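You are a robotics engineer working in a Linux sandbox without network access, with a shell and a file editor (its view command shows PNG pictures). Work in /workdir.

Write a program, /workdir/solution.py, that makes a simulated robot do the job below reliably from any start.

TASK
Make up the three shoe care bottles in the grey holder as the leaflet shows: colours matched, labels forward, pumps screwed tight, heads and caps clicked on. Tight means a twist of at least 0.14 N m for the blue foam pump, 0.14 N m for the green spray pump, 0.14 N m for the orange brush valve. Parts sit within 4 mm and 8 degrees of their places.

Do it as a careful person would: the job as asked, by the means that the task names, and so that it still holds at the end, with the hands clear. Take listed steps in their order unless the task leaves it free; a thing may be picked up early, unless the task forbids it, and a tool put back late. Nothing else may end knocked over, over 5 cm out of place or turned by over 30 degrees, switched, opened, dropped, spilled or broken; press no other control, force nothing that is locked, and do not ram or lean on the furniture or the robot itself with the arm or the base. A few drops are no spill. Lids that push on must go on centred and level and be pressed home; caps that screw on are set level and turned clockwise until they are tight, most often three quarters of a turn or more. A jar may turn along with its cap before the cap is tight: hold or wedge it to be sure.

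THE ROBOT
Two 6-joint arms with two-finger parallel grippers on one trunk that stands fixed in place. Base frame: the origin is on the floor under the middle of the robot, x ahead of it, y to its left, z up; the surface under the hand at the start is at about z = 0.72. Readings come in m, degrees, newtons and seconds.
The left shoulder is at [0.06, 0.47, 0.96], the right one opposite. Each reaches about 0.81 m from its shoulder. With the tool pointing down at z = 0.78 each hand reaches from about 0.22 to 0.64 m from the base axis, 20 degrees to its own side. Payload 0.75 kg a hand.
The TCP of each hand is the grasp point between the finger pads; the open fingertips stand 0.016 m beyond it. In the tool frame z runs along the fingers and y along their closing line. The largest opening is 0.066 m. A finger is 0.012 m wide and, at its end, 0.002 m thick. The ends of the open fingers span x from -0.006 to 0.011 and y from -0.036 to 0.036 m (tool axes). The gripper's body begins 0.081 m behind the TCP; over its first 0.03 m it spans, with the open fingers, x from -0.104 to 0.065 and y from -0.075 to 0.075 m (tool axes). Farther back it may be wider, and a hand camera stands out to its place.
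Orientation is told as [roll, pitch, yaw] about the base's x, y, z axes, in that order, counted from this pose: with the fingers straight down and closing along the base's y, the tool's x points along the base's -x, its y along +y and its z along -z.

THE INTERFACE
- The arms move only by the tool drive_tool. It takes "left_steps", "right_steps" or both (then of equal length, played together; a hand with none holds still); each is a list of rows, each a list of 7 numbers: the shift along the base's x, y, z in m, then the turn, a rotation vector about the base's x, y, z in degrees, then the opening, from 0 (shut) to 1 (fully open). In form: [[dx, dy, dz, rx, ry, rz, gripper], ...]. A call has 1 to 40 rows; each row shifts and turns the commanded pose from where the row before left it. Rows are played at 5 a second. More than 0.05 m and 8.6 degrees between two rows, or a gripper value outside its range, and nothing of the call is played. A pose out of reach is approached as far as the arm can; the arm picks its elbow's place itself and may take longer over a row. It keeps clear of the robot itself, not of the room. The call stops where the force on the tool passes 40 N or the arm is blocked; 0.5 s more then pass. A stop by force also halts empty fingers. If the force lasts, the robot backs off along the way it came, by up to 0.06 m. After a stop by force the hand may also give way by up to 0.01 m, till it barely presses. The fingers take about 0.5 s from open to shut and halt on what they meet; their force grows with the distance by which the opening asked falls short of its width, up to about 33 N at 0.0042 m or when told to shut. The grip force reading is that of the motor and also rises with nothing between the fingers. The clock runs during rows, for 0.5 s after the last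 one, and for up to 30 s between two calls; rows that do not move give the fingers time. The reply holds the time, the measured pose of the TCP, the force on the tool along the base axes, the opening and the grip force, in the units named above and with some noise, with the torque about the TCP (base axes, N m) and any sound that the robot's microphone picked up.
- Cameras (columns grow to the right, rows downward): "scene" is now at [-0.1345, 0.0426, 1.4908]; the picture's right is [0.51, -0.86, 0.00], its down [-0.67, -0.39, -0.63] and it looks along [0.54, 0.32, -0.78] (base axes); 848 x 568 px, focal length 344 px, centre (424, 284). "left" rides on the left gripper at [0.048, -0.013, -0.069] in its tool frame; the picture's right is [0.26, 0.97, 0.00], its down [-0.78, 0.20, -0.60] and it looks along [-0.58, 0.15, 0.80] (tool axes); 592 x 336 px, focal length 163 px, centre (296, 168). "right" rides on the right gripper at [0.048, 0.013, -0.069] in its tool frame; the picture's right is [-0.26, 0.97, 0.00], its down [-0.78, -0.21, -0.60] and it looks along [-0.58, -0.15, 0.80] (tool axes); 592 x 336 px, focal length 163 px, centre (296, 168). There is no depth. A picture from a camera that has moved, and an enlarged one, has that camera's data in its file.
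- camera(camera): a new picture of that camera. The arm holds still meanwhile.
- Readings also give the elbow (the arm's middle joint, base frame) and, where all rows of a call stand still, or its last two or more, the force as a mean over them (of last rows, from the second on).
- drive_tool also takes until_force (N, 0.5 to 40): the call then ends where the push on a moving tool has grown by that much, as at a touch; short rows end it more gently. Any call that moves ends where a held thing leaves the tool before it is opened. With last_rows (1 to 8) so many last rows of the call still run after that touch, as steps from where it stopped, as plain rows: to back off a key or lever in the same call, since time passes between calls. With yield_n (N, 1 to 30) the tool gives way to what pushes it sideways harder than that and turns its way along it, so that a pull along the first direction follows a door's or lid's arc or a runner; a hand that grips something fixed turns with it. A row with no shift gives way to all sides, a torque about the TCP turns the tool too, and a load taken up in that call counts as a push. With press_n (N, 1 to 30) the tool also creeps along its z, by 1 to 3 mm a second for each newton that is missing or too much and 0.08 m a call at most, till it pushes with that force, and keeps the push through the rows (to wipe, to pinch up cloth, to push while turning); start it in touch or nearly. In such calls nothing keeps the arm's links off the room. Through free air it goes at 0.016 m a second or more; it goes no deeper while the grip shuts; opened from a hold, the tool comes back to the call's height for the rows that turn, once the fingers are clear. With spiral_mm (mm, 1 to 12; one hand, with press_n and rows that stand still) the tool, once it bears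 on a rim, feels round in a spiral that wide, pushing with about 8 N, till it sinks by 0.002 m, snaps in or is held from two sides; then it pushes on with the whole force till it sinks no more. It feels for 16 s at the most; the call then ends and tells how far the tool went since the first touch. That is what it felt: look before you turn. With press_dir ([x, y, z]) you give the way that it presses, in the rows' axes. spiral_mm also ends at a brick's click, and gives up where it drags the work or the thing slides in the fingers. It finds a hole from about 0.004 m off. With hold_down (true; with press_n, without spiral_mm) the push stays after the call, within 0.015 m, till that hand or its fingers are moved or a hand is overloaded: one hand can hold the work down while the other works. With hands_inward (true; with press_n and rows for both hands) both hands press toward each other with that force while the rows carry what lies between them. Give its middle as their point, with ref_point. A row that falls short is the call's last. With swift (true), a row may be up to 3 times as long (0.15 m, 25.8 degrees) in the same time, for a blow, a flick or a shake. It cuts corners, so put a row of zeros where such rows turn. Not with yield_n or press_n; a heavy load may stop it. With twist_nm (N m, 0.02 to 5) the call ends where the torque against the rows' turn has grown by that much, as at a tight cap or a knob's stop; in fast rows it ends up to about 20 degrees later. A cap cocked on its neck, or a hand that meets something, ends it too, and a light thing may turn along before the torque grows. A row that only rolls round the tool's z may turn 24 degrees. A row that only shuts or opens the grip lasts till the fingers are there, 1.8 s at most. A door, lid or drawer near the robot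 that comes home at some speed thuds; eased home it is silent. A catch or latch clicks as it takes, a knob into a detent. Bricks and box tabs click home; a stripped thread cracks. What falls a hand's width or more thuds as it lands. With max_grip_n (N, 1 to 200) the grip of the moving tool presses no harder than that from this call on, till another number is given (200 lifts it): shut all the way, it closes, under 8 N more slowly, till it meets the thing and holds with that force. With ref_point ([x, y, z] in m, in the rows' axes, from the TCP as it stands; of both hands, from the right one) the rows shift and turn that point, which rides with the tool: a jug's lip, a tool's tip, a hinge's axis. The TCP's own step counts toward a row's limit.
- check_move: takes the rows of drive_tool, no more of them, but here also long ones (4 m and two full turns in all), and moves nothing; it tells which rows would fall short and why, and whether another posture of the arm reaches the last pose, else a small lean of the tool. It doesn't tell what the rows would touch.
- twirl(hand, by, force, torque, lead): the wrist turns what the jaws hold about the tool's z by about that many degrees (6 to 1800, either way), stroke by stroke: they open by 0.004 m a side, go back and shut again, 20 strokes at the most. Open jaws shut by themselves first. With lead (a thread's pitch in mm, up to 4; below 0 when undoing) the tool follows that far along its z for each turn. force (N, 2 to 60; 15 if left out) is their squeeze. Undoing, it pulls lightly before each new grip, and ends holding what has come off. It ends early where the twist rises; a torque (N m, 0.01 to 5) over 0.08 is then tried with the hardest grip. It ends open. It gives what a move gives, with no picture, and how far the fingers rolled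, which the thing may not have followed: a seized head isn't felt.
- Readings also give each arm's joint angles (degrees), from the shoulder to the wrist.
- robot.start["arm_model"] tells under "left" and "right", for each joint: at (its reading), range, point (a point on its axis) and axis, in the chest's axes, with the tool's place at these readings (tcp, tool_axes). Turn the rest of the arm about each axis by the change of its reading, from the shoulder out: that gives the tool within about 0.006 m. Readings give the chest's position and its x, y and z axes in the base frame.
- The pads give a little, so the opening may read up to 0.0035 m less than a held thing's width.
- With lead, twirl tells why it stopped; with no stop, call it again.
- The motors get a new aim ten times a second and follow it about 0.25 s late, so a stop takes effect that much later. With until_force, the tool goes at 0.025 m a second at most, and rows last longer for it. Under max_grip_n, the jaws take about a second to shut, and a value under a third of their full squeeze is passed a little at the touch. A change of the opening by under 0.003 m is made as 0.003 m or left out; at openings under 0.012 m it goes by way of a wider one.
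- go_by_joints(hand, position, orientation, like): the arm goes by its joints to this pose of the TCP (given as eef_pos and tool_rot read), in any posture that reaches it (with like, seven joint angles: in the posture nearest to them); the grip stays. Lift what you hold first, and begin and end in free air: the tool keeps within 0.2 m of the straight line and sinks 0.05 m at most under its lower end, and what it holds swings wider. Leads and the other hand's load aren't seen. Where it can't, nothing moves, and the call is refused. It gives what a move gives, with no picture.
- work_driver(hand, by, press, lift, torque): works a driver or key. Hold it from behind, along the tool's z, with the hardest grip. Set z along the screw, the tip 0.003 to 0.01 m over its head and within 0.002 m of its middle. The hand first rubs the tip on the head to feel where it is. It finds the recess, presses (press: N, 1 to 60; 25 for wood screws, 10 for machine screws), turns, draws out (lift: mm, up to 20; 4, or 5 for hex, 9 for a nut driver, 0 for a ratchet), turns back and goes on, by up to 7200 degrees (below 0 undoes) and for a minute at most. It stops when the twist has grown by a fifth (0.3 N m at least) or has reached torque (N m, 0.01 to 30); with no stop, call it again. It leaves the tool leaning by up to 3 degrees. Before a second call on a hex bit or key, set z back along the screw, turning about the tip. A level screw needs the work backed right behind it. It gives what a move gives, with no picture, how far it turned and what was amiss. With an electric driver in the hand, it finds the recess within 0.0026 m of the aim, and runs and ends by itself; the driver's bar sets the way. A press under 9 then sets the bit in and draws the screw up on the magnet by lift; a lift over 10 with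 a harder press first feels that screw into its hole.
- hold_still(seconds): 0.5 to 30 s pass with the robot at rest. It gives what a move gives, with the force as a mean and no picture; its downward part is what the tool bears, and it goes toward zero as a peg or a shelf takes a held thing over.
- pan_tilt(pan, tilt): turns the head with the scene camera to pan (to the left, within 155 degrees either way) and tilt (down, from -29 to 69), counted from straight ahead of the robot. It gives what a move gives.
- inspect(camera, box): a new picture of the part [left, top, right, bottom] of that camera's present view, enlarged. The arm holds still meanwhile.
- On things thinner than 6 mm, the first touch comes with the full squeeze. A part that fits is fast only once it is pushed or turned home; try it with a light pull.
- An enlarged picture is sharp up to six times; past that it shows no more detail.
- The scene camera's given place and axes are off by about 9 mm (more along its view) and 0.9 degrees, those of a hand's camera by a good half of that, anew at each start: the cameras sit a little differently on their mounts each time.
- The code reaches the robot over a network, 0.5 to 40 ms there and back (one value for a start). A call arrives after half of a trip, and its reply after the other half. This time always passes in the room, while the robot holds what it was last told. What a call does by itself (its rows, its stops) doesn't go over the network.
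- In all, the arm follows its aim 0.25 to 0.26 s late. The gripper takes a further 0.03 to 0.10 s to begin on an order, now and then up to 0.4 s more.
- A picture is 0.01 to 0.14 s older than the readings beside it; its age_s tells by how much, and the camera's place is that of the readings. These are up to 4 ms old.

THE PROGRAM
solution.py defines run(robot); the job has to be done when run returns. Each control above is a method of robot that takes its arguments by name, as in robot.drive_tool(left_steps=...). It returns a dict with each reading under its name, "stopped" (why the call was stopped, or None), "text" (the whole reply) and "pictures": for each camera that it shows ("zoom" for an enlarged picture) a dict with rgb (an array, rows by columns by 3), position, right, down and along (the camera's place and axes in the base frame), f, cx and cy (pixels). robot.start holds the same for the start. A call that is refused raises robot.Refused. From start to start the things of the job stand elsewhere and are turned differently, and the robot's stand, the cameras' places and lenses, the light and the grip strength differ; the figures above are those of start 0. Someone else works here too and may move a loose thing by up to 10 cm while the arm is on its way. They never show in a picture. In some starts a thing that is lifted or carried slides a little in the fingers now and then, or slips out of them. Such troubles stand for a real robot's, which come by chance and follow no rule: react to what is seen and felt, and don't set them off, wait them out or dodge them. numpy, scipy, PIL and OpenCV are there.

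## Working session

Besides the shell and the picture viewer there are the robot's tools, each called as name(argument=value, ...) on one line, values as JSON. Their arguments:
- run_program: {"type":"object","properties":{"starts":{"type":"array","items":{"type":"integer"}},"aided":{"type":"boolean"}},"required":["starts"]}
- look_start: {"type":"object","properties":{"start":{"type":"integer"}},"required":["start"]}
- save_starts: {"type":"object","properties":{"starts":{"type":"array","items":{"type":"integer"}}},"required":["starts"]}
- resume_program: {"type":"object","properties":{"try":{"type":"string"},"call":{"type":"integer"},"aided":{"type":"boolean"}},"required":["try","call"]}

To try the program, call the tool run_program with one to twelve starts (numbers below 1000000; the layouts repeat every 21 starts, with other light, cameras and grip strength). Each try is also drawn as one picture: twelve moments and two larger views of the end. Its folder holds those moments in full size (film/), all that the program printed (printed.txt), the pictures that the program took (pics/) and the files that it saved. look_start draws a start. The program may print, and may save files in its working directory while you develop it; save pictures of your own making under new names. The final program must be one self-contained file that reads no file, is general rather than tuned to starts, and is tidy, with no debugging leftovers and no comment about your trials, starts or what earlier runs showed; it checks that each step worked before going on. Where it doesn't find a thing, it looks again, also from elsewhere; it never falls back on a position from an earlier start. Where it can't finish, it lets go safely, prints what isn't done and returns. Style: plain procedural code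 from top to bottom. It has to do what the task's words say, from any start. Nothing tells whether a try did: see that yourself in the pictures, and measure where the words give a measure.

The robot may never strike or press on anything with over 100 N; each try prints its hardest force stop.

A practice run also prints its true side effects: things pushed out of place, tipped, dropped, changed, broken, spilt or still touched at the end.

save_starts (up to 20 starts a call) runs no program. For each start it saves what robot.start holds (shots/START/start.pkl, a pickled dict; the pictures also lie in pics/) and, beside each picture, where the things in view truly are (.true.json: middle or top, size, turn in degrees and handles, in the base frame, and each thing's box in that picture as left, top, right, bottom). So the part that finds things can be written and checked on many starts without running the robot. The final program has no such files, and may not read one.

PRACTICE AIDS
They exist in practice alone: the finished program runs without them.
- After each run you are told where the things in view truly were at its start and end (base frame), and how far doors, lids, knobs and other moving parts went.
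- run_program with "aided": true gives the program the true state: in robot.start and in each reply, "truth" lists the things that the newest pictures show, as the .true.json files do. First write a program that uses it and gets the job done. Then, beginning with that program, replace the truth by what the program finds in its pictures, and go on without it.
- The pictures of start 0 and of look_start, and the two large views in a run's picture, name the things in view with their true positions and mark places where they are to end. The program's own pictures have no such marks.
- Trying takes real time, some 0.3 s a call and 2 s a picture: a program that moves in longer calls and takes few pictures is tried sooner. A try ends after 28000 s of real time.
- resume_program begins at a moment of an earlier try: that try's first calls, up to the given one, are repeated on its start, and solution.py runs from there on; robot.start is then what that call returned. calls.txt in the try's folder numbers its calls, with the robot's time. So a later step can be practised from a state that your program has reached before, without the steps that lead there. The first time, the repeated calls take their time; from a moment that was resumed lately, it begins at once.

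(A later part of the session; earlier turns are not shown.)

View /workdir/v/a.png

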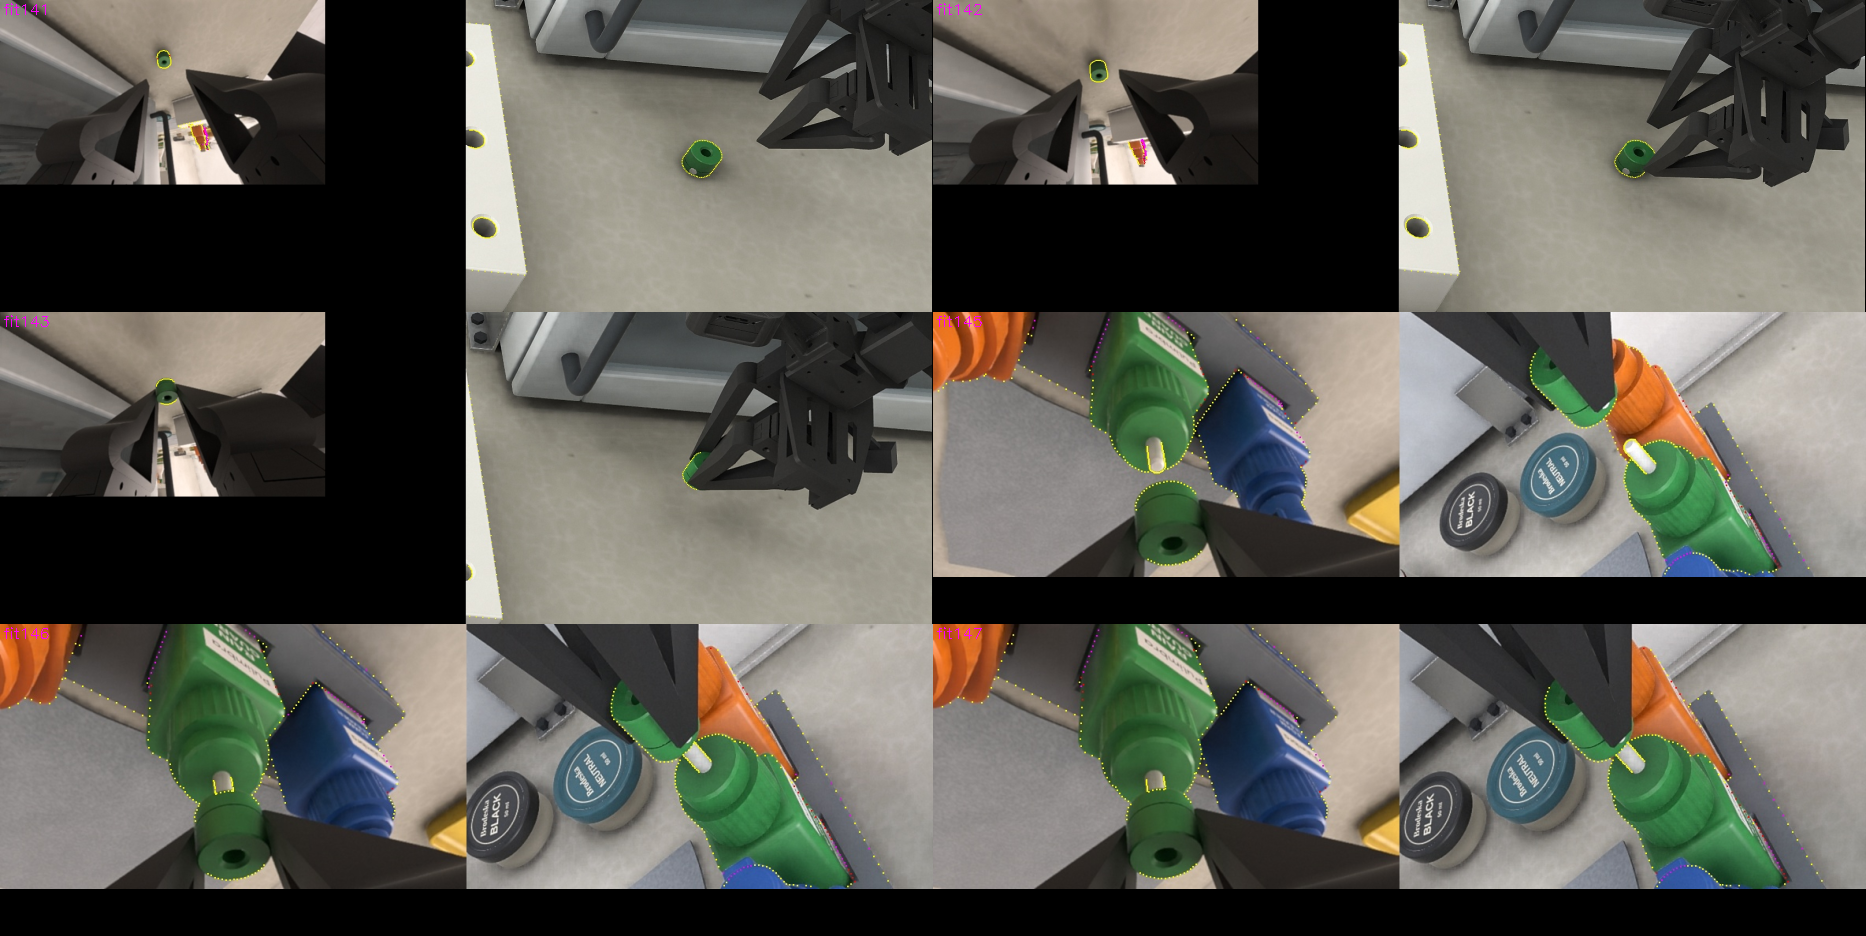

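```bash
cd /workdir; for s in 10 11 12 13 14 15 16 17 18 19 21 22; do f=runs/026_start$s/log.txt; echo "== $s: $(grep -o 'heard: [a-z ,]*' $f | sort | uniq -c | tr '\n' ' ') plans $(grep -c ^PLAN $f)"; grep -E "^wring" $f | tr '\n' ' '; echo; grep -E "^SEATED (blue|green|orange) (head|cap)" $f | awk '{printf "%s%s:%s ", substr($2,1,1),substr($3,1,1),$7}'; echo;  grep -E "^press.*True" $f | awk '{printf "%s ", $2}'; echo; done; grep -h "stopped\|out of reach" runs/026_start*/log.txt | grep -v "torque grew" | cut -c1-260
```

```text
== 10:       6 heard: snap  plans 19
wring [0.29 0.3] wring [0.32 0.29] wring [0.3 0.32] 
gh:0.4 oh:0.0 bh:0.6 bc:-0.0 gc:0.1 oc:-0.2 
8 10 14 10 8 10 6 9 8 10 6 9 
== 11:       6 heard: snap  plans 17
wring [0.27 0.37] wring [0.24 0.32 0.31] wring [0.3 0.28] 
bh:0.5 gh:0.5 oh:0.9 bc:-0.2 gc:-0.1 oc:0.0 
8 10 8 10 12 10 10 10 6 9 10 10 
== 12:       6 heard: snap  plans 18
wring [0.32 0.29] wring [0.43 0.37] wring [0.42 0.47] 
bh:0.6 gh:0.3 oh:0.2 bc:-0.0 gc:0.0 oc:-0.4 
8 10 8 10 12 10 6 9 8 10 8 10 
== 13:       2 heard: snap       1 heard: thud  plans 19
wring [0.26 0.33] wring [0.29 0.26] wring [0.39 0.37] 
bh:0.5 oh:1.8 
8 10 12 10 
== 14:       6 heard: snap  plans 17
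wring [0.27 0.33] wring [0.3 0.27] wring [0.44 0.41] 
bh:0.6 gh:0.4 oh:1.6 bc:0.2 gc:0.4 oc:-0.3 
8 10 8 10 12 10 8 10 6 9 8 10 
== 15:       6 heard: snap  plans 17
wring [0.45 0.31] wring [0.23 0.27 0.27] wring [0.26 0.44] 
bh:0.3 gh:0.7 oh:1.3 bc:-0.0 gc:0.0 oc:0.0 
8 10 14 10 10 10 6 9 6 9 8 10 
== 16:       6 heard: snap  plans 15
wring [0.42 0.4] wring [0.32 0.37] wring [0.24 0.26 0.29] 
bh:0.3 gh:0.4 oh:1.0 gc:-0.1 oc:0.1 bc:-0.7 
8 10 10 10 10 10 6 9 8 10 8 10 
== 17:       6 heard: snap  plans 16
wring [0.29 0.34] wring [0.47 0.4] wring [0.35 0.42] 
bh:0.7 gh:0.7 oh:0.1 bc:-0.1 gc:0.2 oc:0.3 
10 10 10 10 12 10 10 10 8 10 6 9 
== 18:       6 heard: snap  plans 15
wring [0.4 0.41] wring [0.35 0.3] wring [0.28 0.39] 
bh:0.7 gh:0.4 oh:1.4 bc:-0.0 gc:0.3 oc:0.5 
10 10 8 10 12 10 6 9 6 9 8 10 
== 19:       6 heard: snap  plans 15
wring [0.37 0.43] wring [0.29 0.43] wring [0.3 0.32] 
bh:0.5 gh:0.6 oh:0.7 bc:0.3 gc:0.2 oc:0.0 
10 10 8 10 10 10 6 9 8 10 6 9 
== 21:       6 heard: snap  plans 16
wring [0.26 0.39] wring [0.28 0.19 0.34] wring [0.44 0.45] 
gh:0.4 oh:0.1 bh:0.5 bc:-0.1 gc:0.1 oc:-0.1 
10 10 12 10 8 10 4 7 4 7 10 10 
== 22:       6 heard: snap       1 heard: thud  plans 17
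wring [0.3 0.29] wring [0.33 0.41] wring [0.33 0.32] 
bh:0.6 gh:0.4 oh:0.7 bc:0.3 gc:0.3 oc:0.4 
8 10 8 10 12 10 6 9 10 10 10 10 
  #725 1162.0 r 37 [453.1 -338.5 871.5] w0.0 g 25.9 F [-1.9 -0.1 1.2] T [-0.03 0.05 -0.03]  stopped in row 13 (right hand): the held thing left the tool; the commanded pose is now the measured one heard: thud
  #1711 2455.3 l 20 [480.7 -10.1 875.2] w19.4 g 33.4 F [-0.6 0.4 0.7] T [0 0.02 0.01] {'until_force': 12} stopped in row 5 (left hand): the force on the tool changed by as much as was asked; the commanded pose now lies on the row's line, as far along as the to
  #187  345.0 l 48 [362.5 92.9 913.3] w0.0 g 17.3 F [-2 2 -0.2] T [0.02 0 -0.06]  stopped in row 15 (left hand): the held thing left the tool; the commanded pose is now the measured one heard: thud
```

```bash
cd /workdir; K="TROUBLE|PLAN|line up|lowered|SEATED|TRUTH (lifted|hover|lined|placed|put)|in hand|^room|at grip|refit|put down"; grep -nE "$K" runs/026_start10/log.txt | grep -B9 -A12 "did not come free" | cut -c1-200; echo; grep -nE "$K" runs/026_start15/log.txt | grep -B42 -A3 "would not go home" | cut -c1-200
```

```text
172:TRUTH hover gB[-0.2 0.9 -0.2]y0 true[-101 114 80] yaw-91.0 tilt0 mine tilt0.1
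178:put down [2.9 -1.3 0.1] 0.7
184:TRUTH put gB[-0.8 0.8 -0.1]y-0 true[-96 113 51] yaw-90.0 tilt0 mine tilt0.0
193:PLAN blue pump right cost 13.3 relay  w 4.4 lean 33 33 t 215.4
197:room 5.3 5.3 opening 12.9
201:room 5.3 5.0 opening 12.9
212:at grip [-0.6 0.9 -0.1 -0.2 -0.1 0.5]
217:in hand [-0.4 0.9 1 0.4 -0 1.1] 0.37209302325581395 43.0
218:TRUTH lifted bP[-2.8 0.8 -0.1] true[-20 -180 57] yaw-117.0 tilt89 mine tilt89.5
225:TROUBLE the blue pump did not come free
229:  refit blue pump -508 0.11 [0 0 0 0 0 0] 634 0.97 [0.8 5.2 -1.8 -0.3 -2.3 5.8]
233:PLAN green bottle left cost 1.4 final  w 42.0 lean 50 50 t 263.4
237:room 17.8 17.7 opening 62.5
241:room 17.8 17.7 opening 62.5
250:at grip [0 0.1 0 -0.3 -0.4 0.2]
255:in hand [1.7 0.3 -1.3 0 1.4 0.3] 0.9795918367346939 98.0
256:TRUTH lifted gB[-0.7 0.5 0.1]y-1 true[-97 113 89] yaw-90.0 tilt0 mine tilt1.0
264:TRUTH hover gB[-0.2 -0.2 0]y-1 true[1 -0 103] yaw-89.0 tilt1 mine tilt0.9
272:line up 0.33 35.9 0.44 True
273:TRUTH lined gB[-0.5 -0.2 -0.6]y-0 true[1 -0 93] yaw-90.0 tilt1 mine tilt0.4
277:lowered 26 0.89 24.5 0.27 True
278:TRUTH lined gB[-0.5 0.5 0]y0 true[-0 -0 81] yaw-90.0 tilt0 mine tilt0.3

367:line up 1.42 37.4 0.38 True
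390:line up 0.61 37.4 0.49 True
391:TRUTH lined bB[0.2 0.3 -0]y-1 true[-1 74 94] yaw-88.0 tilt1 mine tilt0.5
395:lowered 26 0.63 24.8 0.41 True
396:TRUTH lined bB[-0.2 0.2 -0.7]y-1 true[0 75 82] yaw-89.0 tilt0 mine tilt0.4
400:lowered -3 0.31 0.3 0.2 True
406:SEATED blue bottle True 0.95 0.86 0.2 0.19
407:TRUTH placed bB[-0.4 0.6 -0.2]y0 true[1 74 57] yaw-90.0 tilt0 mine tilt0.2
416:PLAN green bottle left cost 0.1 final  w 42.0 lean 10 10 t 418.8
420:room 20.0 20.0 opening 62.5
424:room 20.0 20.0 opening 62.5
437:at grip [-0.3 0.3 0.8 -0 0.1 0.1]
442:in hand [0.5 -0.5 0.7 0 -0.5 0.2] 0.9344262295081968 183.0
443:TRUTH lifted gB[-0.2 1.2 0.6]y0 true[-131 105 89] yaw-148.0 tilt0 mine tilt0.7
451:TRUTH hover gB[0.2 0.7 -0]y-0 true[1 -2 105] yaw-90.0 tilt0 mine tilt0.3
465:line up 1.56 37.6 0.3 True
476:line up 1.03 34.9 0.06 True
483:line up 1.99 36.4 0.13 True
494:line up 1.13 37.1 0.38 True
507:line up 0.78 38.6 0.58 True
508:TRUTH lined gB[-0 0.2 -0.8]y-1 true[1 -1 96] yaw-89.0 tilt1 mine tilt0.6
512:lowered 26 1.79 31.0 0.31 True
522:line up 1.4 37.4 0.22 True
527:line up 0.94 38.5 0.35 True
546:line up 1.09 38.5 1.04 True
559:line up 0.88 38.6 1.26 True
560:TRUTH lined gB[0.3 0.5 -0.9]y-0 true[1 -2 96] yaw-90.0 tilt1 mine tilt1.3
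564:lowered 26 2.55 31.5 0.25 True
590:line up 1.24 37.3 0.25 True
601:line up 1.31 38.9 0.1 True
618:line up 1.31 37.7 0.49 True
639:line up 1.45 37.6 0.57 True
652:line up 0.88 38.1 0.69 True
653:TRUTH lined gB[0.2 0.1 -0.3]y-1 true[1 -1 95] yaw-88.0 tilt1 mine tilt0.7
657:lowered 26 2.49 31.5 0.38 True
667:line up 1.38 36.5 0.07 True
682:line up 1.29 35.6 0.18 True
689:line up 1.52 37.0 0.22 True
694:line up 1.35 37.1 0.25 True
699:line up 0.82 37.2 0.38 True
700:TRUTH lined gB[-0.1 0.4 -0.3]y-1 true[1 -1 94] yaw-89.0 tilt1 mine tilt0.4
704:lowered 26 2.01 31.2 0.08 True
708:TROUBLE the green bottle would not go home
718:TRUTH hover gB[-0.2 0.3 -0.4]y-0 true[-100 115 81] yaw59.0 tilt0 mine tilt0.2
724:put down [1 0.4 0.2] 0.1
730:TRUTH put gB[0.3 0.2 -0.2]y-0 true[-100 115 51] yaw59.0 tilt0 mine tilt0.0
```

```bash
cd /workdir; cat src/f_plan.py
```

```text
# ---------------------------------------------------------------- clearance

PAD = np.array([3.2, 0, 12]) * MM
FAR = 20 * MM
GAP = 3.5 * MM
BACK_OFF = 0.065

# The robot keeps its hands from behind and below this edge, a little off its own deck.
DECK_FRONT, DECK_TOP = 0.19, 0.835

# What else stands at the bench, in the holder's axes (mm): cloth, tray, tin, tub, the dryer with its
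# handle and plug, and the things along the walls.
BENCH = [((54, -104, 0), (300, 152, 3.5)), ((-160, 276, 0), (34, 474, 23)), ((152, -250, 0), (232, -170, 27)),
         ((105, 190, 0), (280, 315, 64)), ((55, -800, 10), (420, -303, 330)), ((85, -800, 320), (420, -290, 600)),
         ((22, -334, 57), (55, -321, 71)), ((22, -334, 189), (55, -321, 203)), ((108, -303, 0), (160, -282, 45)),
         ((55, 345, 0), (240, 490, 45)), ((260, -290, 0), (500, 520, 240)), ((-200, 490, 0), (500, 800, 110))]
BENCH_DRUMS = [(102, -180, (0, 26, 38)), (22, -327.3, (57, 203, 6.5))]


def bench(holder):
    bodies = [thing("bench", pose=holder.pose, solids=[block(low, high)]) for low, high in BENCH]
    return bodies + [thing("bench", pose=holder.pose @ frame((x * MM, y * MM, 0)), solids=[drum(*size)])
                     for x, y, size in BENCH_DRUMS]


def skin(solids, spacing):
    """Points spread over the faces of some solids, and twice as closely along their edges."""
    points = []
    for piece in solids:
        hull = ConvexHull(piece.points)
        for triangle, normal, others in zip(piece.points[hull.simplices], hull.equations[:, :3], hull.neighbors):
            count = int(4 * np.linalg.norm(np.ptp(triangle, axis=0)) / spacing) + 1
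            shares = np.array([(i, j, count - i - j) for i in range(count + 1) for j in range(count + 1 - i)])
            on_edge = np.any((shares == 0) & (hull.equations[others, :3] @ normal < 0.9), axis=1)
            points.append(np.c_[shares / count @ triangle, np.where(np.any(shares == count, axis=1), 0, 2 - on_edge)])
    points = np.vstack(points)
    points = points[np.argsort(points[:, 3], kind="stable")]
    cells = np.round(points[:, :3] / spacing * np.where(points[:, 3:] < 2, 2, 1))
    return points[np.unique(np.c_[cells, points[:, 3] < 2], axis=0, return_index=True)[1], :3]


def hand_skin(side):
    """Points on a shut hand, how each moves as it opens, and the margin that each is to keep."""
    end, knuckle, *rest = hand_shape(side, 0)[2:]
    finger = np.vstack([end.points, skin([end], 7 * MM), skin([knuckle], 11 * MM)])
    rest = np.vstack([skin(rest[:3], 15 * MM), skin(rest[3:4], 11 * MM), skin(rest[4:], 25 * MM)])
    points = np.vstack([finger, finger * (1, -1, 1), rest])
    slide = np.outer(np.repeat([0.5, -0.5, 0], [len(finger), len(finger), len(rest)]), (0, 1, 0))
    outermost = np.unique(np.vstack([piece.points for piece in hand_shape(side, 0.045)]), axis=0)
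    return Record(points=points, slide=slide, outermost=outermost, margins=np.interp(points[:, 2], (-0.15, -0.07, 0.016), (4 * MM, 2.5 * MM, 0.3 * MM)))


def obstacles(cell, *but):
    return [body for body in placed(cell) + cell.bench if body not in but]


def clearance(points, bodies, margins=0.0, floor=TABLE_Z):
    """For each set of points, how far it keeps from the table and the bodies, up to FAR."""
    flat = points.reshape(-1, 3)
    least = flat[:, 2] - floor
    reach = FAR + np.max(margins)
    if len(flat):
        columns = flat.T.copy()
        low, high = columns.min(1), columns.max(1)
    for body in bodies if len(flat) else []:
        extent = carry(body.pose, hull_points(body))
        start, end = extent.min(0) - reach, extent.max(0) + reach
        if np.any(start > high) or np.any(end < low):
            continue
        near = np.flatnonzero((columns[2] < end[2]) & (columns[1] > start[1]) & (columns[1] < end[1]))
        near = near[(columns[0, near] > start[0]) & (columns[0, near] < end[0])]
        local = carry(inverse(body.pose), flat[near])
        for piece in body.solids:
            least[near] = np.minimum(least[near], (piece.planes[:, :3] @ local.T + piece.planes[:, 3:]).max(0))
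    return np.minimum((least.reshape(points.shape[:-1]) - margins).min(-1), FAR)


def hand_clearance(arm, tools, openings, bodies, floor=TABLE_Z, caution=1.0):
    openings, hand = np.broadcast_to(openings, len(tools)), arm.skin
    return np.concatenate([clearance(carry(tools[k:k + 100], hand.points + openings[k:k + 100, None, None] * hand.slide),
                                     bodies, caution * hand.margins, floor) for k in range(0, len(tools) or 1, 100)])


def snag(part, shifts, bodies):
    """How far the shifts would drive a part into the bodies, beyond what it touches already."""
    points = carry(part.pose, part.skin)
    depths = np.zeros(len(shifts))
    for body in bodies:
        rooms = clearance(points + np.vstack([np.zeros(3), shifts])[:, None], [body], floor=0)
        depths = np.maximum(depths, min(rooms[0], 0) - rooms[1:])
    return depths


def posture_room(arm, q):
    """How far the joints are from their stops, the hand's cameras from the forearm, and the hand from the deck (as an angle)."""
    chain = links(arm, q)
    cameras = carry(chain.tool, np.array([(-111, 0, -130), (-74, 0, -145), (66, 0, -95)]) * MM) - chain.places[..., 3:4, :]
    outermost = carry(chain.tool, arm.skin.outermost)
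    off_deck = np.maximum(outermost[..., 0] - DECK_FRONT, outermost[..., 2] - DECK_TOP).min(-1)
    return np.minimum.reduce([joint_room(q), angle_between(cameras, -chain.axes[..., 3:4, :]).min(-1) - 22 * DEG, off_deck * DEG / (2 * MM)])


# ---------------------------------------------------------------- choosing grips
# A hold is the tool's pose in a part's own axes. A part that cannot go straight to its seat is
# put down at a free spot on the table and taken afresh from there.

SEAT_HEIGHT = dict(bottle=5.7 * MM, pump=89 * MM, head=28.3 * MM, cap=18.3 * MM)
PARENT = dict(pump="bottle", head="pump", cap="pump")
RISE = dict(bottle=0.05, pump=0.09, head=0.03, cap=0.045)
RELAY_COST = 2.5

# The angles from upright at which a part may be put down, the best first.
SET_DOWN_TILTS = dict(bottle=[0], pump=[90, 70, 110, 45, 135], head=[0, 90, 25], cap=[0, 90, 20])

# Where the pads may take a part: height on its axis and width (mm), cost, and whether it can be fitted so.
GRIP_PLACES = dict(bottle=[(56, 42, 0, True), (72, 42, 0.6, True)],
                   pump=[(9.5, 35.2, 0, True), (-10, 12.8, 1.5, False), (-32, 4.4, 3, False)],
                   head=[(9, 20.6, 0, True)], cap=[(26, 34.4, 0, True)])

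# Where it may be pinched in a tight place: range of heights and width (mm), the angle by which the
# closing line is turned towards the axis, how much more or less that may be, and the room (mm) forfeited.
PINCH_PLACES = dict(bottle=[(92, 98, 23.4, 0, 3, 0)], head=[(5, 15, 20.6, 0, 25, 0)], cap=[(14, 36, 34.4, 0, 25, 0)],
                    pump=[(3, 15, 35.2, 0, 15, 0), (-12, -5, 12.8, 0, 15, 0.5), (-48, -25, 4.4, 0, 15, 1),
                          (-57, -48, 4.4, 0, 15, 2.5), (13, 13, 26, 90, 10, 1.2), (31, 37, 6, 0, 15, 1.5)])


def part_named(cell, kind, colour):
    return next(part for part in cell.parts if (part.kind, part.colour) == (kind, colour))


def parent_of(cell, part):
    return part_named(cell, PARENT[part.kind], part.colour) if part.kind in PARENT else cell.holder


def seat_of(cell, part, above=0.0):
    """Where a part is to end, or a height above that."""
    parent = parent_of(cell, part)
    base = parent.pose if parent.fitted or parent is cell.holder else seat_of(cell, parent)
    across = 0.075 * (1 - COLOURS.index(part.colour)) if part.kind == "bottle" else 0
    return base @ frame((0, across, SEAT_HEIGHT[part.kind] + above))


def fixtures(cell):
    return [body for body in obstacles(cell) if body.fitted or not body.colour]


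def stacks_to_come(cell, part):
    """Stand-ins for what will be in the holder by the time that this part is fitted."""
    kinds = KINDS[:KINDS.index(part.kind) + 1]
    return [Record(pose=seat_of(cell, other), solids=other.solids) for other in cell.parts
            if other.kind in kinds and other is not part and not other.fitted]


def grips_of(part, arm):
    """The usual holds on a part, by grip and by the headings round it that are alike."""
    faces, turns = (range(0, 360, 90), [0]) if part.kind == "bottle" else ([0], range(0, 360, 15))
    rows = [(height * MM, width * MM, cost + 0.8 * (lean < 0), fits, lean * DEG, face * DEG)
            for height, width, cost, fits in GRIP_PLACES[part.kind] for lean in range(-140, 141, 10) for face in faces]
    height, width, cost, fits, lean, face = map(np.array, zip(*rows))
    holds = tool_pose(np.outer(height, UP)[:, None], face[:, None] + np.array(turns) * DEG, lean[:, None]) @ frame(-PAD)
    keep = hand_clearance(arm, holds[:, 0], width + 2 * GAP, [thing(part.kind, part.colour, frame())], -1) > 1.5 * MM
    return Record(holds=holds[keep], width=width[keep], cost=cost[keep], fits=fits[keep])


def gripped(part, in_hand):
    """A part's pose in the hand, once the closing fingers have centred it and turned it square."""
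    axis, height = in_hand[:3, 2], carry(inverse(in_hand), PAD)[2]
    lengthwise = abs(axis[1]) > 0.7
    centre = carry(in_hand, UP * (13 * MM if lengthwise else height))
    square = swing(axis, axis * ((0, 1, 0) if lengthwise else (1, 0, 1)))
    if part.kind == "bottle" and height < 87 * MM:
        face = square @ in_hand[:3, np.abs(in_hand[1, :2]).argmin()]
        square = swing(face, face * (1, 0, 1)) @ square
    return motion(np.r_[0, -centre[1], 0, turn_vector(square)], centre) @ in_hand


def hold_costs(arm, grips, pose, rise, bodies=None, wanted=True):
    """What it costs to come in, take a part at this pose and lift it (or the reverse), by grip and heading.

    Without bodies only the arm's reach counts.
    """
    tools = pose @ grips.holds
    q = joints_to_reach(arm, np.stack([tools, tools @ frame((0, 0, -BACK_OFF)), shifted(tools, rise * UP)]))
    room = np.where(np.abs(q - q[0]).max((0, -1)) < 40 * DEG, posture_room(arm, q).min(0), -1)
    slope = np.abs(tools[..., 2, 1])
    costs = 1.5 * np.exp(-room.clip(0) / (6 * DEG)) + 0.8 * (1 + tools[..., 2, 2]) + 3 * slope ** 2 + grips.cost[:, None]
    alive = np.nonzero((room > 2.5 * DEG) & (tools[..., 2, 2] < 0.1) & (slope < 0.75) & np.reshape(wanted, (-1, 1)))
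    least = np.full(len(alive[0]), FAR)
    for back, lift in ((0, 0), (1, 0), (0.25, 0), (0.6, 0), (0, 0.3), (0, 1)) if bodies is not None else ():
        moved = shifted(tools[alive] @ frame((0, 0, -back * BACK_OFF)), lift * rise * UP)
        openings = grips.width[alive[0]] + (0 if lift else 2 * GAP)
        least = np.minimum(least, hand_clearance(arm, moved, openings, bodies, TABLE_Z - 1.5 * MM) - 3 * MM * back)
        alive, least = tuple(index[least > 0] for index in alive), least[least > 0]
    result = np.full(costs.shape, np.inf)
    result[alive] = costs[alive] + 2.5 * np.exp(-least / (2.5 * MM))
    return result


def lift_for(part, bodies):
    """How far a part has to be lifted to come free; 0 if something is over it."""
    heights = np.arange(1, 11) * 0.01
    free = (clearance(carry(part.pose, part.skin) + np.outer(heights, UP)[:, None], bodies) > 0) & (heights > 0.035)
    count = free.argmax() + 1 if free.any() else 4
    return heights[count - 1] if snag(part, np.outer(heights[:count], UP), bodies).max() < 3 * MM else 0


def pick_costs(cell, part, bodies):
    """The costs of the usual holds on a part where it lies; holds like those that failed cost more."""
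    lift = lift_for(part, bodies)
    costs = np.array([hold_costs(arm, part.grips, part.pose, lift, bodies, lift > 0) for arm in cell.arms])
    return costs + 2.0 * likeness(part.pose @ part.grips.holds, part.failed)


def likeness(tools, others):
    """For each tool pose, roughly how many of the others are like it."""
    return sum(np.exp(-np.sum(((tools - other)[..., :3, :] * (3, 3, 3, 70)) ** 2, axis=(-1, -2))) for other in others)


def best_hold(cell, grips, start, end, pose):
    """The plan with the cheapest arm and grip that serve at both ends, given the hold costs there."""
    total = start.min(2) + end.min(2)
    arm, grip = np.unravel_index(total.argmin(), total.shape)
    return Record(cost=total[arm, grip], arm=cell.arms[arm], hold=grips.holds[grip, start[arm, grip].argmin()],
                  width=grips.width[grip], way=-UP, lift=None, final=False,
                  pose=pose, tool=pose @ grips.holds[grip, end[arm, grip].argmin()])


def free_spots(cell, part, bodies, tilt):
    """Poses on the open table in which a part could be put down, by spot and turn, and a cost for each."""
    spots = carry(cell.holder.pose, np.mgrid[-0.175:0:0.025, -0.46:0.25:0.025, 0:1].reshape(3, -1).T)
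    axes = about(2, np.arange(0, 360, 30 if tilt else 15 if part.kind == "bottle" else 360) * DEG) @ about(1, tilt * DEG)
    centre = part.solids[0].middle
    poses = frame(spots[:, None] + ((centre - hull_points(part)) @ axes[0, 2]).max() * UP - axes @ centre, axes)
    room = clearance(spots[:, None] + np.vstack([ring(0.008, 0.04, 16), ring(0.008, 0.02, 8)]), bodies, floor=0)[:, None]
    tail = carry(poses, np.outer((0.6, 1), UP) * hull_points(part)[:, 2].min())
    tail[..., 2] = TABLE_Z + 0.0175
    clear = (room > -8 * MM) & (clearance(tail, bodies, floor=0) > 12 * MM)
    return poses, np.where(clear, 1 - room / FAR, np.inf)


def plan_relay(cell, part, grips, start, end, bodies, best):
    """A plan, if there is a better one than the best so far, that takes a part to a free spot.

    start has the costs of the grips where the part lies, end those of its usual grips at its seat.
    """
    for rank, tilt in enumerate(SET_DOWN_TILTS[part.kind]):
        if best.cost > 20 or not rank:
            poses, costs = free_spots(cell, part, bodies, tilt)
            best = best_spot(cell, part, grips, start, end, bodies, best, poses, costs + 1.5 * rank)
    return best


def best_spot(cell, part, grips, start, end, bodies, best, poses, costs):
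    """Tries the most promising of some set-down poses, and returns the better of their plans and the best so far."""
    spots = poses[:, 0, :3, 3]
    distances = np.array([np.linalg.norm(spots[:, :2] - arm.shoulder[:2], axis=1) for arm in cell.arms])
    strain = (np.maximum(distances - 0.48, 0) / 0.1) ** 2 + (np.maximum(0.27 - distances, 0) / 0.04) ** 2
    merit = costs.min(1) + 0.5 * np.linalg.norm(spots - core(part), axis=1)
    merit += sum((strain + np.minimum(each.min((1, 2)), 50)[:, None]).min(0) for each in (start, end))
    options = []
    for _ in range(6):
        spot = merit.argmin()
        merit[np.linalg.norm(spots - spots[spot], axis=1) < 0.06] = np.inf
        options += [(poses[spot, k], costs[spot, k]) for k in np.flatnonzero(np.isfinite(costs[spot]))]

    def by_way_of(pose, cost, around):
        down, up = (np.array([hold_costs(arm, these, pose, 0.04, around, np.isfinite(each).any(1))
                              for arm, each in zip(cell.arms, other_end)]) for these, other_end in ((grips, start), (part.grips, end)))
        plan = best_hold(cell, grips, start, down, pose)
        plan.cost += cost + RELAY_COST + min(best_hold(cell, part.grips, up, end, pose).cost, 20)
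        return plan

    bounds = [by_way_of(*option, None).cost for option in options]
    for tried, k in enumerate(np.argsort(bounds)[:24]):
        if bounds[k] + 0.7 < best.cost and (tried < 8 or best.cost > 20):
            best = min(best, by_way_of(*options[k], bodies), key=lambda plan: plan.cost)
    return best


def seat_costs(cell, part, bodies):
    seat = seat_of(cell, part)
    costs = np.array([hold_costs(arm, part.grips, seat, RISE[part.kind], bodies, part.grips.fits) for arm in cell.arms])
    return costs + 2.0 * likeness(seat @ part.grips.holds, part.failed)


def plan_move(cell, part, bodies, due, keep_clear):
    """How to take a part by a usual grip, to its seat if it is due and else to a free spot."""
    start, best = pick_costs(cell, part, bodies), Record(cost=np.inf)
    if not np.isfinite(start).any():
        return best
    to_come = stacks_to_come(cell, part)
    end = seat_costs(cell, part, bodies if due else fixtures(cell) + to_come)
    if due:
        best = best_hold(cell, part.grips, start, end, seat_of(cell, part))
        best.final = True
        if best.cost < RELAY_COST + start.min() + end.min() + 1.5 or not np.isfinite(end).any():
            return best
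    return plan_relay(cell, part, part.grips, start, end, obstacles(cell, part) + to_come + keep_clear, best)


def pinches(place, genes):
    """The holds, openings and ways out that rows of numbers from 0 to 1 stand for, and a toll for odd ones."""
    low, high, width, across, most_skew, forfeit = place
    spread = 2 * genes.T - 1
    height, skew, lean = low + genes[:, 0] * (high - low), spread[1] * most_skew, spread[2] * (45 if across else 180)
    pads = PAD + np.c_[2.7 * spread[3], 0 * skew, 2.3 * spread[4]] * MM
    holds = frame(np.outer(height * MM, UP), about(2, spread[5] * 2 * np.pi) @ about(0, (across + skew) * DEG))
    holds = holds @ tool_pose(12.5 * MM * UP * bool(across), np.pi * (spread[9] > 0), lean * DEG) @ frame(-pads)
    ways = unit(np.c_[spread[6], 0.4 * spread[7], -np.ones(len(genes))])
    toll = forfeit + 0.6 * spread[1] ** 2 + 0.25 * (spread[3] ** 2 + spread[4] ** 2) + 0.2 * (spread[6] ** 2 + spread[7] ** 2)
    return holds, (width / np.cos(skew * DEG) + 3 + 12 * genes[:, 8]) * MM, ways, toll * MM


def pinch_merits(arm, part, place, genes, bodies, to_beat):
    """How much room each pinch has on its way in and out, less its tolls."""
    holds, openings, ways, toll = pinches(place, genes)
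    tools = part.pose @ holds
    outs = np.einsum("nij,nj->ni", tools[:, :3, :3], ways)
    q = joints_to_reach(arm, np.stack([tools, shifted(tools, outs * BACK_OFF)]))
    reach = np.where(np.abs(q[1] - q[0]).max(1) < 40 * DEG, posture_room(arm, q).min(0), -1)
    room = np.where((reach > 1.5 * DEG) & (outs[:, 2] > 0.2) & (tools[:, 2, 2] < 0.1), 7 * MM, -1.0)
    toll = toll + 2 * MM * np.exp(-reach.clip(0) / (2 * DEG)) + 1.5 * MM * likeness(tools, part.failed)
    for back in (0, 0.065, 0.015, 0.03, 0.006, 0.046):
        k = np.flatnonzero(room - toll > to_beat)
        moved = shifted(tools[k], outs[k] * back)
        room[k] = np.minimum(room[k], hand_clearance(arm, moved, openings[k], bodies, TABLE_Z - 3 * MM, 0.15) - 0.03 * back)
        if back < 0.04:
            room[k] = np.minimum(room[k], 2 * hand_clearance(arm, moved, openings[k], [part], 0, 0) - 2 * MM)
    k = np.flatnonzero(room - toll > to_beat)
    depths = snag(part, np.vstack([outs[k] * back for back in (0.015, 0.035, 0.065)]), bodies).reshape(3, -1).max(0)
    return room - toll - np.bincount(k, 2 * np.maximum(depths - 0.7 * MM, 0), len(room))


def best_pinch(cell, part, bodies):
    """Breeds pinches, for each arm and each place on a part, and returns the one with the most room."""
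    best = Record(merit=-1.0)
    near = [body for body in bodies if np.linalg.norm(np.clip(core(part), *np.percentile(
        carry(body.pose, hull_points(body)), (0, 100), axis=0)) - core(part)) < 0.3]
    for place, arm in itertools.product(PINCH_PLACES[part.kind], cell.arms):
        if best.merit > (6 - place[5]) * MM:
            continue
        genes = cell.random.uniform(size=(5000, 10))
        merits = pinch_merits(arm, part, place, genes, near, -0.02)
        for scale in 0.24 * 0.86 ** np.arange(18):
            order = np.argsort(-merits)[:25]
            if merits[order[0]] < max(best.merit, -0.004) - 0.08 * scale:
                break
            young = np.repeat(genes[order], 12, axis=0)
            young = np.clip(young + cell.random.normal(size=young.shape) * scale * (1, 1, 0.17, 1, 1, 0.13, 1, 1, 1, 0.3), 0, 1)
            genes = np.vstack([genes[order], young])
            merits = np.r_[merits[order], pinch_merits(arm, part, place, young, near, max(merits[order[-1]], -0.02))]
        if merits.max() > best.merit:
            holds, _, ways, _ = pinches(place, genes[merits.argmax(), None])
            best = Record(merit=merits.max(), arm=arm, hold=holds[0], way=ways[0], width=place[2] * MM)
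    return best


def plan_set_down(cell, part, arm, in_hand, width, keep_clear=()):
    """How to take a part, held like this, to a free spot."""
    holds = frame(axes=about(2, np.arange(0, 360, 360 if part.kind == "bottle" else 15) * DEG)) @ inverse(in_hand)
    grips = Record(holds=holds[None], width=np.array([width]), cost=np.zeros(1))
    start = np.array([np.full((1, len(holds)), 0 if each is arm else np.inf) for each in cell.arms])
    to_come = stacks_to_come(cell, part)
    end = seat_costs(cell, part, fixtures(cell) + to_come)
    return plan_relay(cell, part, grips, start, end, obstacles(cell, part) + to_come + list(keep_clear), Record(cost=np.inf))


def plan_pinch(cell, part, pinch, keep_clear):
    """How to draw a part out of a tight place by a pinch, and take it to a free spot."""
    plan = plan_set_down(cell, part, pinch.arm, gripped(part, inverse(pinch.hold)), pinch.width, keep_clear)
    plan.hold, plan.way, plan.lift = pinch.hold, pinch.way, (part.pose @ pinch.hold)[:3, :3] @ pinch.way * BACK_OFF
    return plan


def swept_hands(part, plan):
    """The hand at the places where a plan needs room, as bodies."""
    solids = hand_shape(plan.arm.side, plan.width + 2 * GAP, 4)
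    tools = [part.pose @ plan.hold @ frame(plan.way * back) for back in (0, 0.03, BACK_OFF)]
    tools += [plan.tool @ frame((0, 0, -back)) for back in (0, 0.03, BACK_OFF)] if getattr(plan, "final", False) else []
    lifted = [Record(pose=shifted(part.pose, height * UP), solids=part.solids) for height in (0.01, 0.025)]
    return [Record(pose=tool, solids=solids) for tool in tools] + lifted


def plan_for(cell, part, due, waiting=(), keep_clear=()):
    """The next move towards taking a part, as a plan: its own, or that of a loose part in its way. None if there is none."""
    bodies, fixed, keep_clear = obstacles(cell, part), fixtures(cell), list(keep_clear)
    plan = plan_move(cell, part, bodies, due, keep_clear)
    plan.part = part
    if plan.cost < 12:
        return plan

    def clear_for(wish):
        swept = swept_hands(part, wish)
        rooms = {other: clearance(carry(other.pose, other.skin)[None], swept, floor=0)[0]
                 for other in bodies if other not in fixed and other not in waiting}
        for other in sorted(rooms, key=rooms.get) if len(waiting) < 2 else []:
            move = rooms[other] < 2 * MM and plan_for(cell, other, False, [*waiting, part], keep_clear + swept)
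            if move:
                return move

    wish = plan_move(cell, part, fixed, due, keep_clear)
    move = wish.cost < min(plan.cost - 2, 20) and clear_for(wish)
    if move or plan.cost < 20:
        return move or plan
    pinch, wish = best_pinch(cell, part, bodies), None
    if pinch.merit < 4 * MM:
        wish = best_pinch(cell, part, fixed)
        move = wish.merit > pinch.merit + 1 * MM and clear_for(wish)
    log("PINCH", part.name, round(pinch.merit / MM, 1), wish and round(wish.merit / MM, 1))  #DBG
    if not move and pinch.merit > -(3 + min(part.troubles, 4)) * MM:
        plan = min(plan, plan_pinch(cell, part, pinch, keep_clear), key=lambda each: each.cost)
        plan.part = part
    return move or (plan if np.isfinite(plan.cost) else None)


def plan_press(cell, part):
    """How to take hold of a head or a cap that rests on its seat, to press it on."""
    costs = seat_costs(cell, part, obstacles(cell, part))
    plan = best_hold(cell, part.grips, costs, costs, part.pose)
    if not np.isfinite(plan.cost):
        raise Trouble("there is no way to take the " + part.name)
    plan.part = part
    return plan


def hemmed_in(cell, part):
    """Whether a part lies over the holder, or would be hard to take once the holder fills."""
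    to_come = stacks_to_come(cell, part)
    room = clearance(carry(part.pose, part.skin)[None], to_come, 0.1, 0)[0] + 0.1
    if room < 8 * MM or room > 0.11:
        return room < 8 * MM
    now, later = (pick_costs(cell, part, fixtures(cell) + more).min() for more in ([], to_come))
    return later > now + 1.5 or (later > 4 and room < 0.07)


def next_move(cell):
    """The part to move next and its plan, if any: parts that the bottles would hem in first, then the leaflet's steps in order."""
    loose = [part for part in cell.parts if not part.fitted]
    due = [part for part in loose if part.kind == loose[0].kind]
    early = [part for part in loose if part not in due and part.troubles < 4 and hemmed_in(cell, part)]
    for part in early + sorted(due, key=lambda part: part.troubles):
        plan = plan_for(cell, part, part in due)
        if plan:
            return plan.part, plan
    return min(due, key=lambda part: part.troubles), None


# ---------------------------------------------------------------- choosing paths

def raised(arm, q, angle):
    """The joints with the hand lifted from the shoulder, and still pointing the same way."""
    tool, stiff = links(arm, q).tool, q - angle * (np.arange(6) == 1)
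    lifted = joints_for(arm, frame(links(arm, stiff).places[3] + tool[:3, 2] * HAND_LENGTH, tool[:3, :3]))
    return np.clip(lifted, JOINT_LOW, JOINT_HIGH) if np.abs(lifted - q).max() < 50 * DEG else stiff


def through(arm, nodes, fine):
    """Joint angles along straight lines through the nodes: close enough to check, or spaced as rows."""
    nodes = np.array(nodes)
    marks = np.r_[0, np.cumsum(np.abs(np.diff(nodes, axis=0) * (1, 1.4, 1, 0.45, 0.6, 0.3)).max(1) + 1e-6)]
    pace = (2.4 if arm.load is not None else 3.4) * DEG
    shares = np.linspace(0, 1, int(marks[-1] / DEG) + 2) if fine else eased(int(marks[-1] / pace) + 3)
    path = np.array([np.interp(shares * marks[-1], marks, joint) for joint in nodes.T]).T
    if arm.load is not None and arm.load.kind == "bottle" and arm.load.pose[2, 2] > 0.9:
        path[:-1] = keep_upright(arm, path[:-1])
    return path


def keep_upright(arm, path):
    """The path with the hand turned about the wrist so that its load stands plumb."""
    tools = true_tool(arm, path)
    tilts = Rotation.from_rotvec(np.cross((tools @ arm.in_hand)[:, :3, 2], UP)).as_matrix()
    return joints_to_reach(arm, frame(carry(tools, (0, 0, -HAND_LENGTH)), tilts @ tools[:, :3, :3]) @ frame((0, 0, HAND_LENGTH)))


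def path_rooms(arm, path, opening, bodies):
    """The clearance of hand, load and forearm at each point of a path, and how far the hand has come there."""
    chain, tools = links(arm, path + arm.state[ZEROS]), true_tool(arm, path)
    forearm = np.linspace(chain.places[:, 2], chain.places[:, 3], 8, axis=1)
    rooms = np.minimum(hand_clearance(arm, tools, opening, bodies), clearance(forearm, bodies, 0.04))
    if arm.load is not None:
        rooms = np.minimum(rooms, clearance(carry(tools @ arm.in_hand, arm.load.skin), bodies))
    steps = np.linalg.norm(np.diff(tools[:, :3, 3], axis=0), axis=1) + 0.1 * np.abs(np.diff(path, axis=0)).max(1)
    return rooms, np.r_[0, np.cumsum(steps)]


def ways_out(arm, q, opening, bodies):
    """Short lists of nodes that lead from q into the open, the roomiest first."""
    tool, ways = links(arm, q).tool, []
    sideways = about(2, np.arange(8) * np.pi / 4)[:, :, 0]
    for direction in [-tool[:3, 2], UP, *sideways, *unit(sideways + UP)]:
        for length in (0.03, 0.08):
            node = joints_for(arm, shifted(tool, direction * length))
            if np.abs(node - q).max() < 40 * DEG and posture_room(arm, node) > 0:
                rooms, gone = path_rooms(arm, through(arm, [q, node], True), opening, bodies)
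                ways.append((rooms[-1] + 3 * min(rooms.min() - rooms[0], 0) + 0.002 * direction[2], node))
    ways.sort(key=lambda way: -way[0])
    return [[node, raised(arm, node, angle * DEG)] for _, node in ways[:3] for angle in (8, 22)]


def plan_path(cell, arm, goal, opening, persist=True):
    """A clear path of joint angles to the goal, which keeps a held bottle upright. None if there is none."""
    other = other_arm(cell, arm)
    bodies = obstacles(cell, arm.load) + [hand_body(other, 20)] + limb_bodies(other)
    angles = (19, 30) if any(part.pose is None for part in cell.parts) else (0, 5, 11, 19, 30)
    pairs = sorted(itertools.product(angles, repeat=2), key=lambda pair: max(pair) + sum(pair))

    def routes():
        for first, last in pairs:
            yield [raised(arm, arm.q, first * DEG), raised(arm, goal, last * DEG)]
        if persist:
            outs, ins = ([[raised(arm, q, 15 * DEG)]] + ways_out(arm, q, opening, bodies) for q in (arm.q, goal))
            for between in ([], [rest_joints(arm)]):
                yield from (out + between + back[::-1] for out in outs for back in ins)

    best, best_merit = None, -2 * MM
    for route in routes():
        path, fine = (through(arm, [arm.q, *route, goal], each) for each in (False, True))
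        posture = posture_room(arm, fine)
        if np.abs(np.diff(np.vstack([arm.q, path]), axis=0)).max() > 25 * DEG or posture.min() < min(posture[0], posture[-1], 0) - DEG:
            continue
        rooms, gone = path_rooms(arm, fine, opening, bodies)
        wanted = np.minimum(0.9 * FAR, np.minimum(rooms[0] + 0.15 * gone, rooms[-1] + 0.15 * (gone[-1] - gone))) - 1 * MM
        if np.all(rooms >= wanted):
            return path
        merit = (rooms - np.minimum(wanted, 3 * MM)).min() + 0.05 * (rooms - wanted).min()
        best, best_merit = (path, merit) if merit > best_merit else (best, best_merit)
    return best if persist else None


def rest_joints(arm):
    return joints_for(arm, tool_pose((0.28, 0.5 * arm.side, 1.03)))
```

```bash
cd /workdir; sed -n '452,520p' runs/026_start15/log.txt | cut -c1-190
```

```text
CHECKPOINT 299 hover green bottle
  #300  459.1 l  6 [445.9 95.9 832.1] w41.4 g 25.8 F [0 0.1 -1.4] T [-0.01 0 -0.01]  
      err [0.02 0.11 -0.25 0.07 0.47 -0.02] way [1 1 1 -1 -1 1] [-0.3 0.6 0.1]
  #301  460.4 l  4 [447.3 95.1 831.9] w41.4 g 26.0 F [2.8 -2.3 -1.2] T [0.02 0.06 -0.03]  
      err [0.02 -0.12 0.31 0.06 -0.61 0.07] way [0 0 0 -1 -1 0] [1 -0.1 -0.3]
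  #302  461.7 l  4 [446.3 96 829.8] w41.4 g 26.5 F [1.2 -3.3 -2.6] T [0.04 0.02 -0.04]  
      err [-0 -0.05 0.52 0.13 -0.62 -0.04] way [0 0 0 -1 1 0] [0.1 0.6 -2.1]
  #303  463.0 l  4 [447.1 94.7 832.5] w41.4 g 25.8 F [2.2 -2.3 -2] T [0.01 0.05 0.03]  
      err [0.02 -0.18 0.07 -0.07 -0.32 0.08] way [0 -1 0 -1 0 0] [0.9 -0.7 1.5]
  #304  464.3 l  4 [445.8 95.3 832.6] w41.4 g 26.2 F [0.3 -0.5 -2.1] T [0 -0.04 0.01]  
      err [-0 0.01 -0.07 -0.09 0.08 0.02] way [0 0 0 0 1 0] [-0.1 -0.3 0.2]
    settled True 4 0.6
FIT 57 l[-0.1 -0.4 -0 -0 0 0] r[-0 0 -0 -0 -0 0] s[0.1 -0 0 0 -0 0] Ho:481/542 R:39/40 bB:172/192 gB:250/261 bP:10/10 gP:75/75 bH:34/40 bC:32/37 oC:26/26
line up 1.56 37.6 0.3 True
  #308  466.3 l  4 [445.4 95.6 832.4] w41.4 g 26.3 F [0.6 -0.8 -1.7] T [0 0.05 0.02]  
      err [0.08 -0.24 0.49 -0.3 -0.3 0.24] way [0 0 0 1 1 0] [-0.7 0.4 0]
  #309  467.6 l  4 [446.7 94.8 833.9] w41.4 g 26.2 F [-0.7 -0.9 -2.2] T [-0.01 0 0.01]  
      err [-0.04 0.05 -0.18 0.1 -0.15 -0.16] way [0 -1 0 1 0 0] [0.9 -0.9 0.5]
  #310  468.9 l  4 [445.6 96.2 829.4] w41.4 g 25.7 F [-1.1 1 -1.3] T [-0.04 0.02 0]  
      err [0.04 0.12 0.07 -0 0.14 -0.09] way [0 1 0 0 0 0] [-0.6 1 -1.6]
  #311  470.4 l  4 [446.3 95.3 829.7] w41.4 g 26.0 F [1.6 -0.1 -2] T [-0.03 -0.05 0]  
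      err [-0.02 0.34 -0.07 -0.04 -0.23 -0.01] way [0 -1 0 0 0 0] [0.1 -0.4 -2.9]
    settled True 4 0.7
FIT 58 l[0.1 0.1 -0.1 -0 -0 0] r[-0 -0.1 -0.1 -0 -0 0] s[-0 -0 -0 0 0 0] Ho:489/547 R:35/35 bB:174/193 gB:251/261 bP:6/6 gP:74/75 bH:32/38 bC:30/36 oC:27/27
line up 1.03 34.9 0.06 True
  #315  472.5 l  4 [445.7 96.7 830.4] w41.4 g 26.1 F [-1.7 0.5 -2.5] T [-0.01 -0.05 0.03]  
      err [0.06 -0.02 0.32 0.05 -0.01 -0.13] way [0 -1 0 0 1 0] [-0.7 1.5 -1.5]
  #316  473.8 l  4 [446.8 95.3 831.3] w41.4 g 25.9 F [1.3 -1.6 -1.4] T [0.04 -0.01 -0.02]  
      err [0.03 0.06 0.04 -0.04 -0.2 0.12] way [0 -1 0 -1 -1 0] [0.4 -0.1 -0.7]
    settled True 2 0.6
FIT 59 l[-0 0.1 0.1 0 0 -0] r[-0 -0.1 -0 -0 -0 -0] s[0 -0 0 0 -0 0] Ho:480/544 R:37/37 bB:175/193 gB:251/261 bP:8/8 gP:75/75 bH:35/40 bC:31/37 oC:27/27
line up 1.99 36.4 0.13 True
  #320  475.8 l  4 [446.7 95 834.8] w41.4 g 25.8 F [-2.9 2.1 -1.8] T [-0.01 0 0]  
      err [0.09 -0.34 -0.03 -0.26 0.25 0.2] way [0 0 0 0 1 0] [0.1 -0 3.6]
  #321  477.1 l  4 [446.1 95.3 831.4] w41.4 g 26.0 F [0.1 -0.2 -2.1] T [-0.01 -0.01 0]  
      err [-0 0.32 -0.31 -0.02 0.32 0.02] way [0 1 0 0 0 0] [-0.3 0.1 -1.6]
  #322  478.4 l  4 [446 95.4 831.8] w41.4 g 26.2 F [-0.2 -0.6 -1.2] T [0 0.04 0.03]  
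      err [0 0.12 0.04 0 0.02 -0] way [0 -1 0 0 0 0] [-0.4 0.4 -1.4]
  #323  479.7 l  4 [446.6 95.1 832.1] w41.4 g 26.4 F [-1 2 -1.3] T [0.02 0.01 -0.01]  
      err [-0 -0.04 0.04 0.05 0.02 -0.02] way [0 0 0 0 -1 0] [-0.1 0.2 0.1]
    settled True 4 0.3
FIT 60 l[0 -0 0 -0 -0 -0] r[-0.1 -0 -0.1 -0 0 -0] s[0 -0 0 0 -0 0] Ho:481/542 R:36/36 bB:175/193 gB:252/261 bP:10/10 gP:74/74 bH:34/40 bC:32/37 oC:27/27
line up 1.13 37.1 0.38 True
  #327  481.7 l  4 [446.6 95.5 832.2] w41.4 g 26.1 F [-0.4 1 -1.9] T [-0.04 -0.03 0]  
      err [0.1 -0.23 0.42 -0.12 -0.26 0.27] way [0 0 0 0 1 0] [-0 0.9 0.2]
  #328  483.0 l  4 [446.4 95.6 832.4] w41.4 g 26.2 F [-2.2 1.8 -1.3] T [-0.01 -0.02 0]  
      err [-0.03 -0.02 -0.02 0.09 0.09 -0.33] way [0 0 0 0 0 1] [-0.2 0.1 0.2]
  #329  484.3 l  4 [446.8 95.7 833.1] w41.4 g 25.9 F [-2.3 1.7 -0.5] T [0.02 -0.02 0.02]  
      err [0.03 0.09 -0.1 0.02 0.09 -0.2] way [0 -1 0 0 0 0] [0.2 0.3 -0.4]
  #330  485.6 l  4 [446.5 95.5 833.4] w41.4 g 26.3 F [-2.6 1.8 -1.9] T [-0.04 -0.02 0.02]  
      err [-0.01 0.02 -0.09 0.09 0.15 -0] way [0 0 0 -1 0 0] [-0 0.2 0.2]
  #331  487.0 l  4 [446.7 95.4 833.6] w41.4 g 26.4 F [-2.2 1.8 -0.7] T [-0.02 -0.07 0.01]  
      err [0.03 -0.01 -0 -0.09 0.11 0.07] way [0 0 0 0 -1 0] [-0.2 0.2 0.2]
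    settled True 5 0.7
FIT 61 l[0 0 -0.1 0 0 -0] r[-0 0 0 -0 -0 0] s[0 -0 0 0 -0 0] Ho:499/556 R:37/37 bB:174/192 gB:252/261 bP:12/12 gP:75/75 bH:35/40 bC:31/37 oC:27/27
line up 0.78 38.6 0.58 True
TRUTH lined gB[-0 0.2 -0.8]y-1 true[1 -1 96] yaw-89.0 tilt1 mine tilt0.6
  #336  489.7 l  8 [447.4 94.8 825.7] w41.4 g 26.1 F [-3 3 4.7] T [0.09 0.17 -0.13]  
      err [0.16 0.05 -1.02 -0.29 1.16 0.08] way [-1 1 1 -1 -1 1] [1.2 -0.5 4.7]
FIT 62 l[-0.2 0 0.2 -0 -0 -0] s[-0 -0 -0 0 0 0] Ho:266/292 R:16/19 bB:119/119 gB:166/174 bH:34/40 bC:31/34
lowered 26 1.79 31.0 0.31 True
  #339  491.9 l  6 [449.1 94.3 842.7] w41.4 g 26.2 F [-0.8 1.2 -2.4] T [-0.01 -0.05 -0.01]  
      err [0.07 0.43 -0.4 0.13 0.11 -0.26] way [-1 -1 -1 1 1 -1] [1.2 0.4 -2.2]
FIT 63 l[0.2 -0.1 -0.1 0 -0 0] r[0 0.1 0.1 -0 -0 -0] s[-0 -0.1 0 0 -0 0] Ho:517/577 R:44/44 bB:175/192 gB:250/261 oB:1/1 bP:30/33 gP:76/79 bH:34/40 bC:34/44 oC:27/27
  #343  494.2 l  6 [447.5 93.8 832.4] w41.4 g 25.8 F [0.1 -0.7 -1.5] T [-0.03 -0.02 0.05]  
      err [-0.1 0.17 -0.38 0.19 -0.13 -0.29] way [-1 -1 1 -1 -1 1] [1.3 -1.5 0.3]
  #344  495.6 l  4 [446.2 94.8 832.3] w41.4 g 26.2 F [1.3 0.3 -0.7] T [-0.01 -0.03 0]  
      err [0.03 -0.04 0.05 -0.1 -0.06 0.07] way [0 0 0 0 1 0] [0.1 -0 0.2]
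    settled True 1 0.4
```

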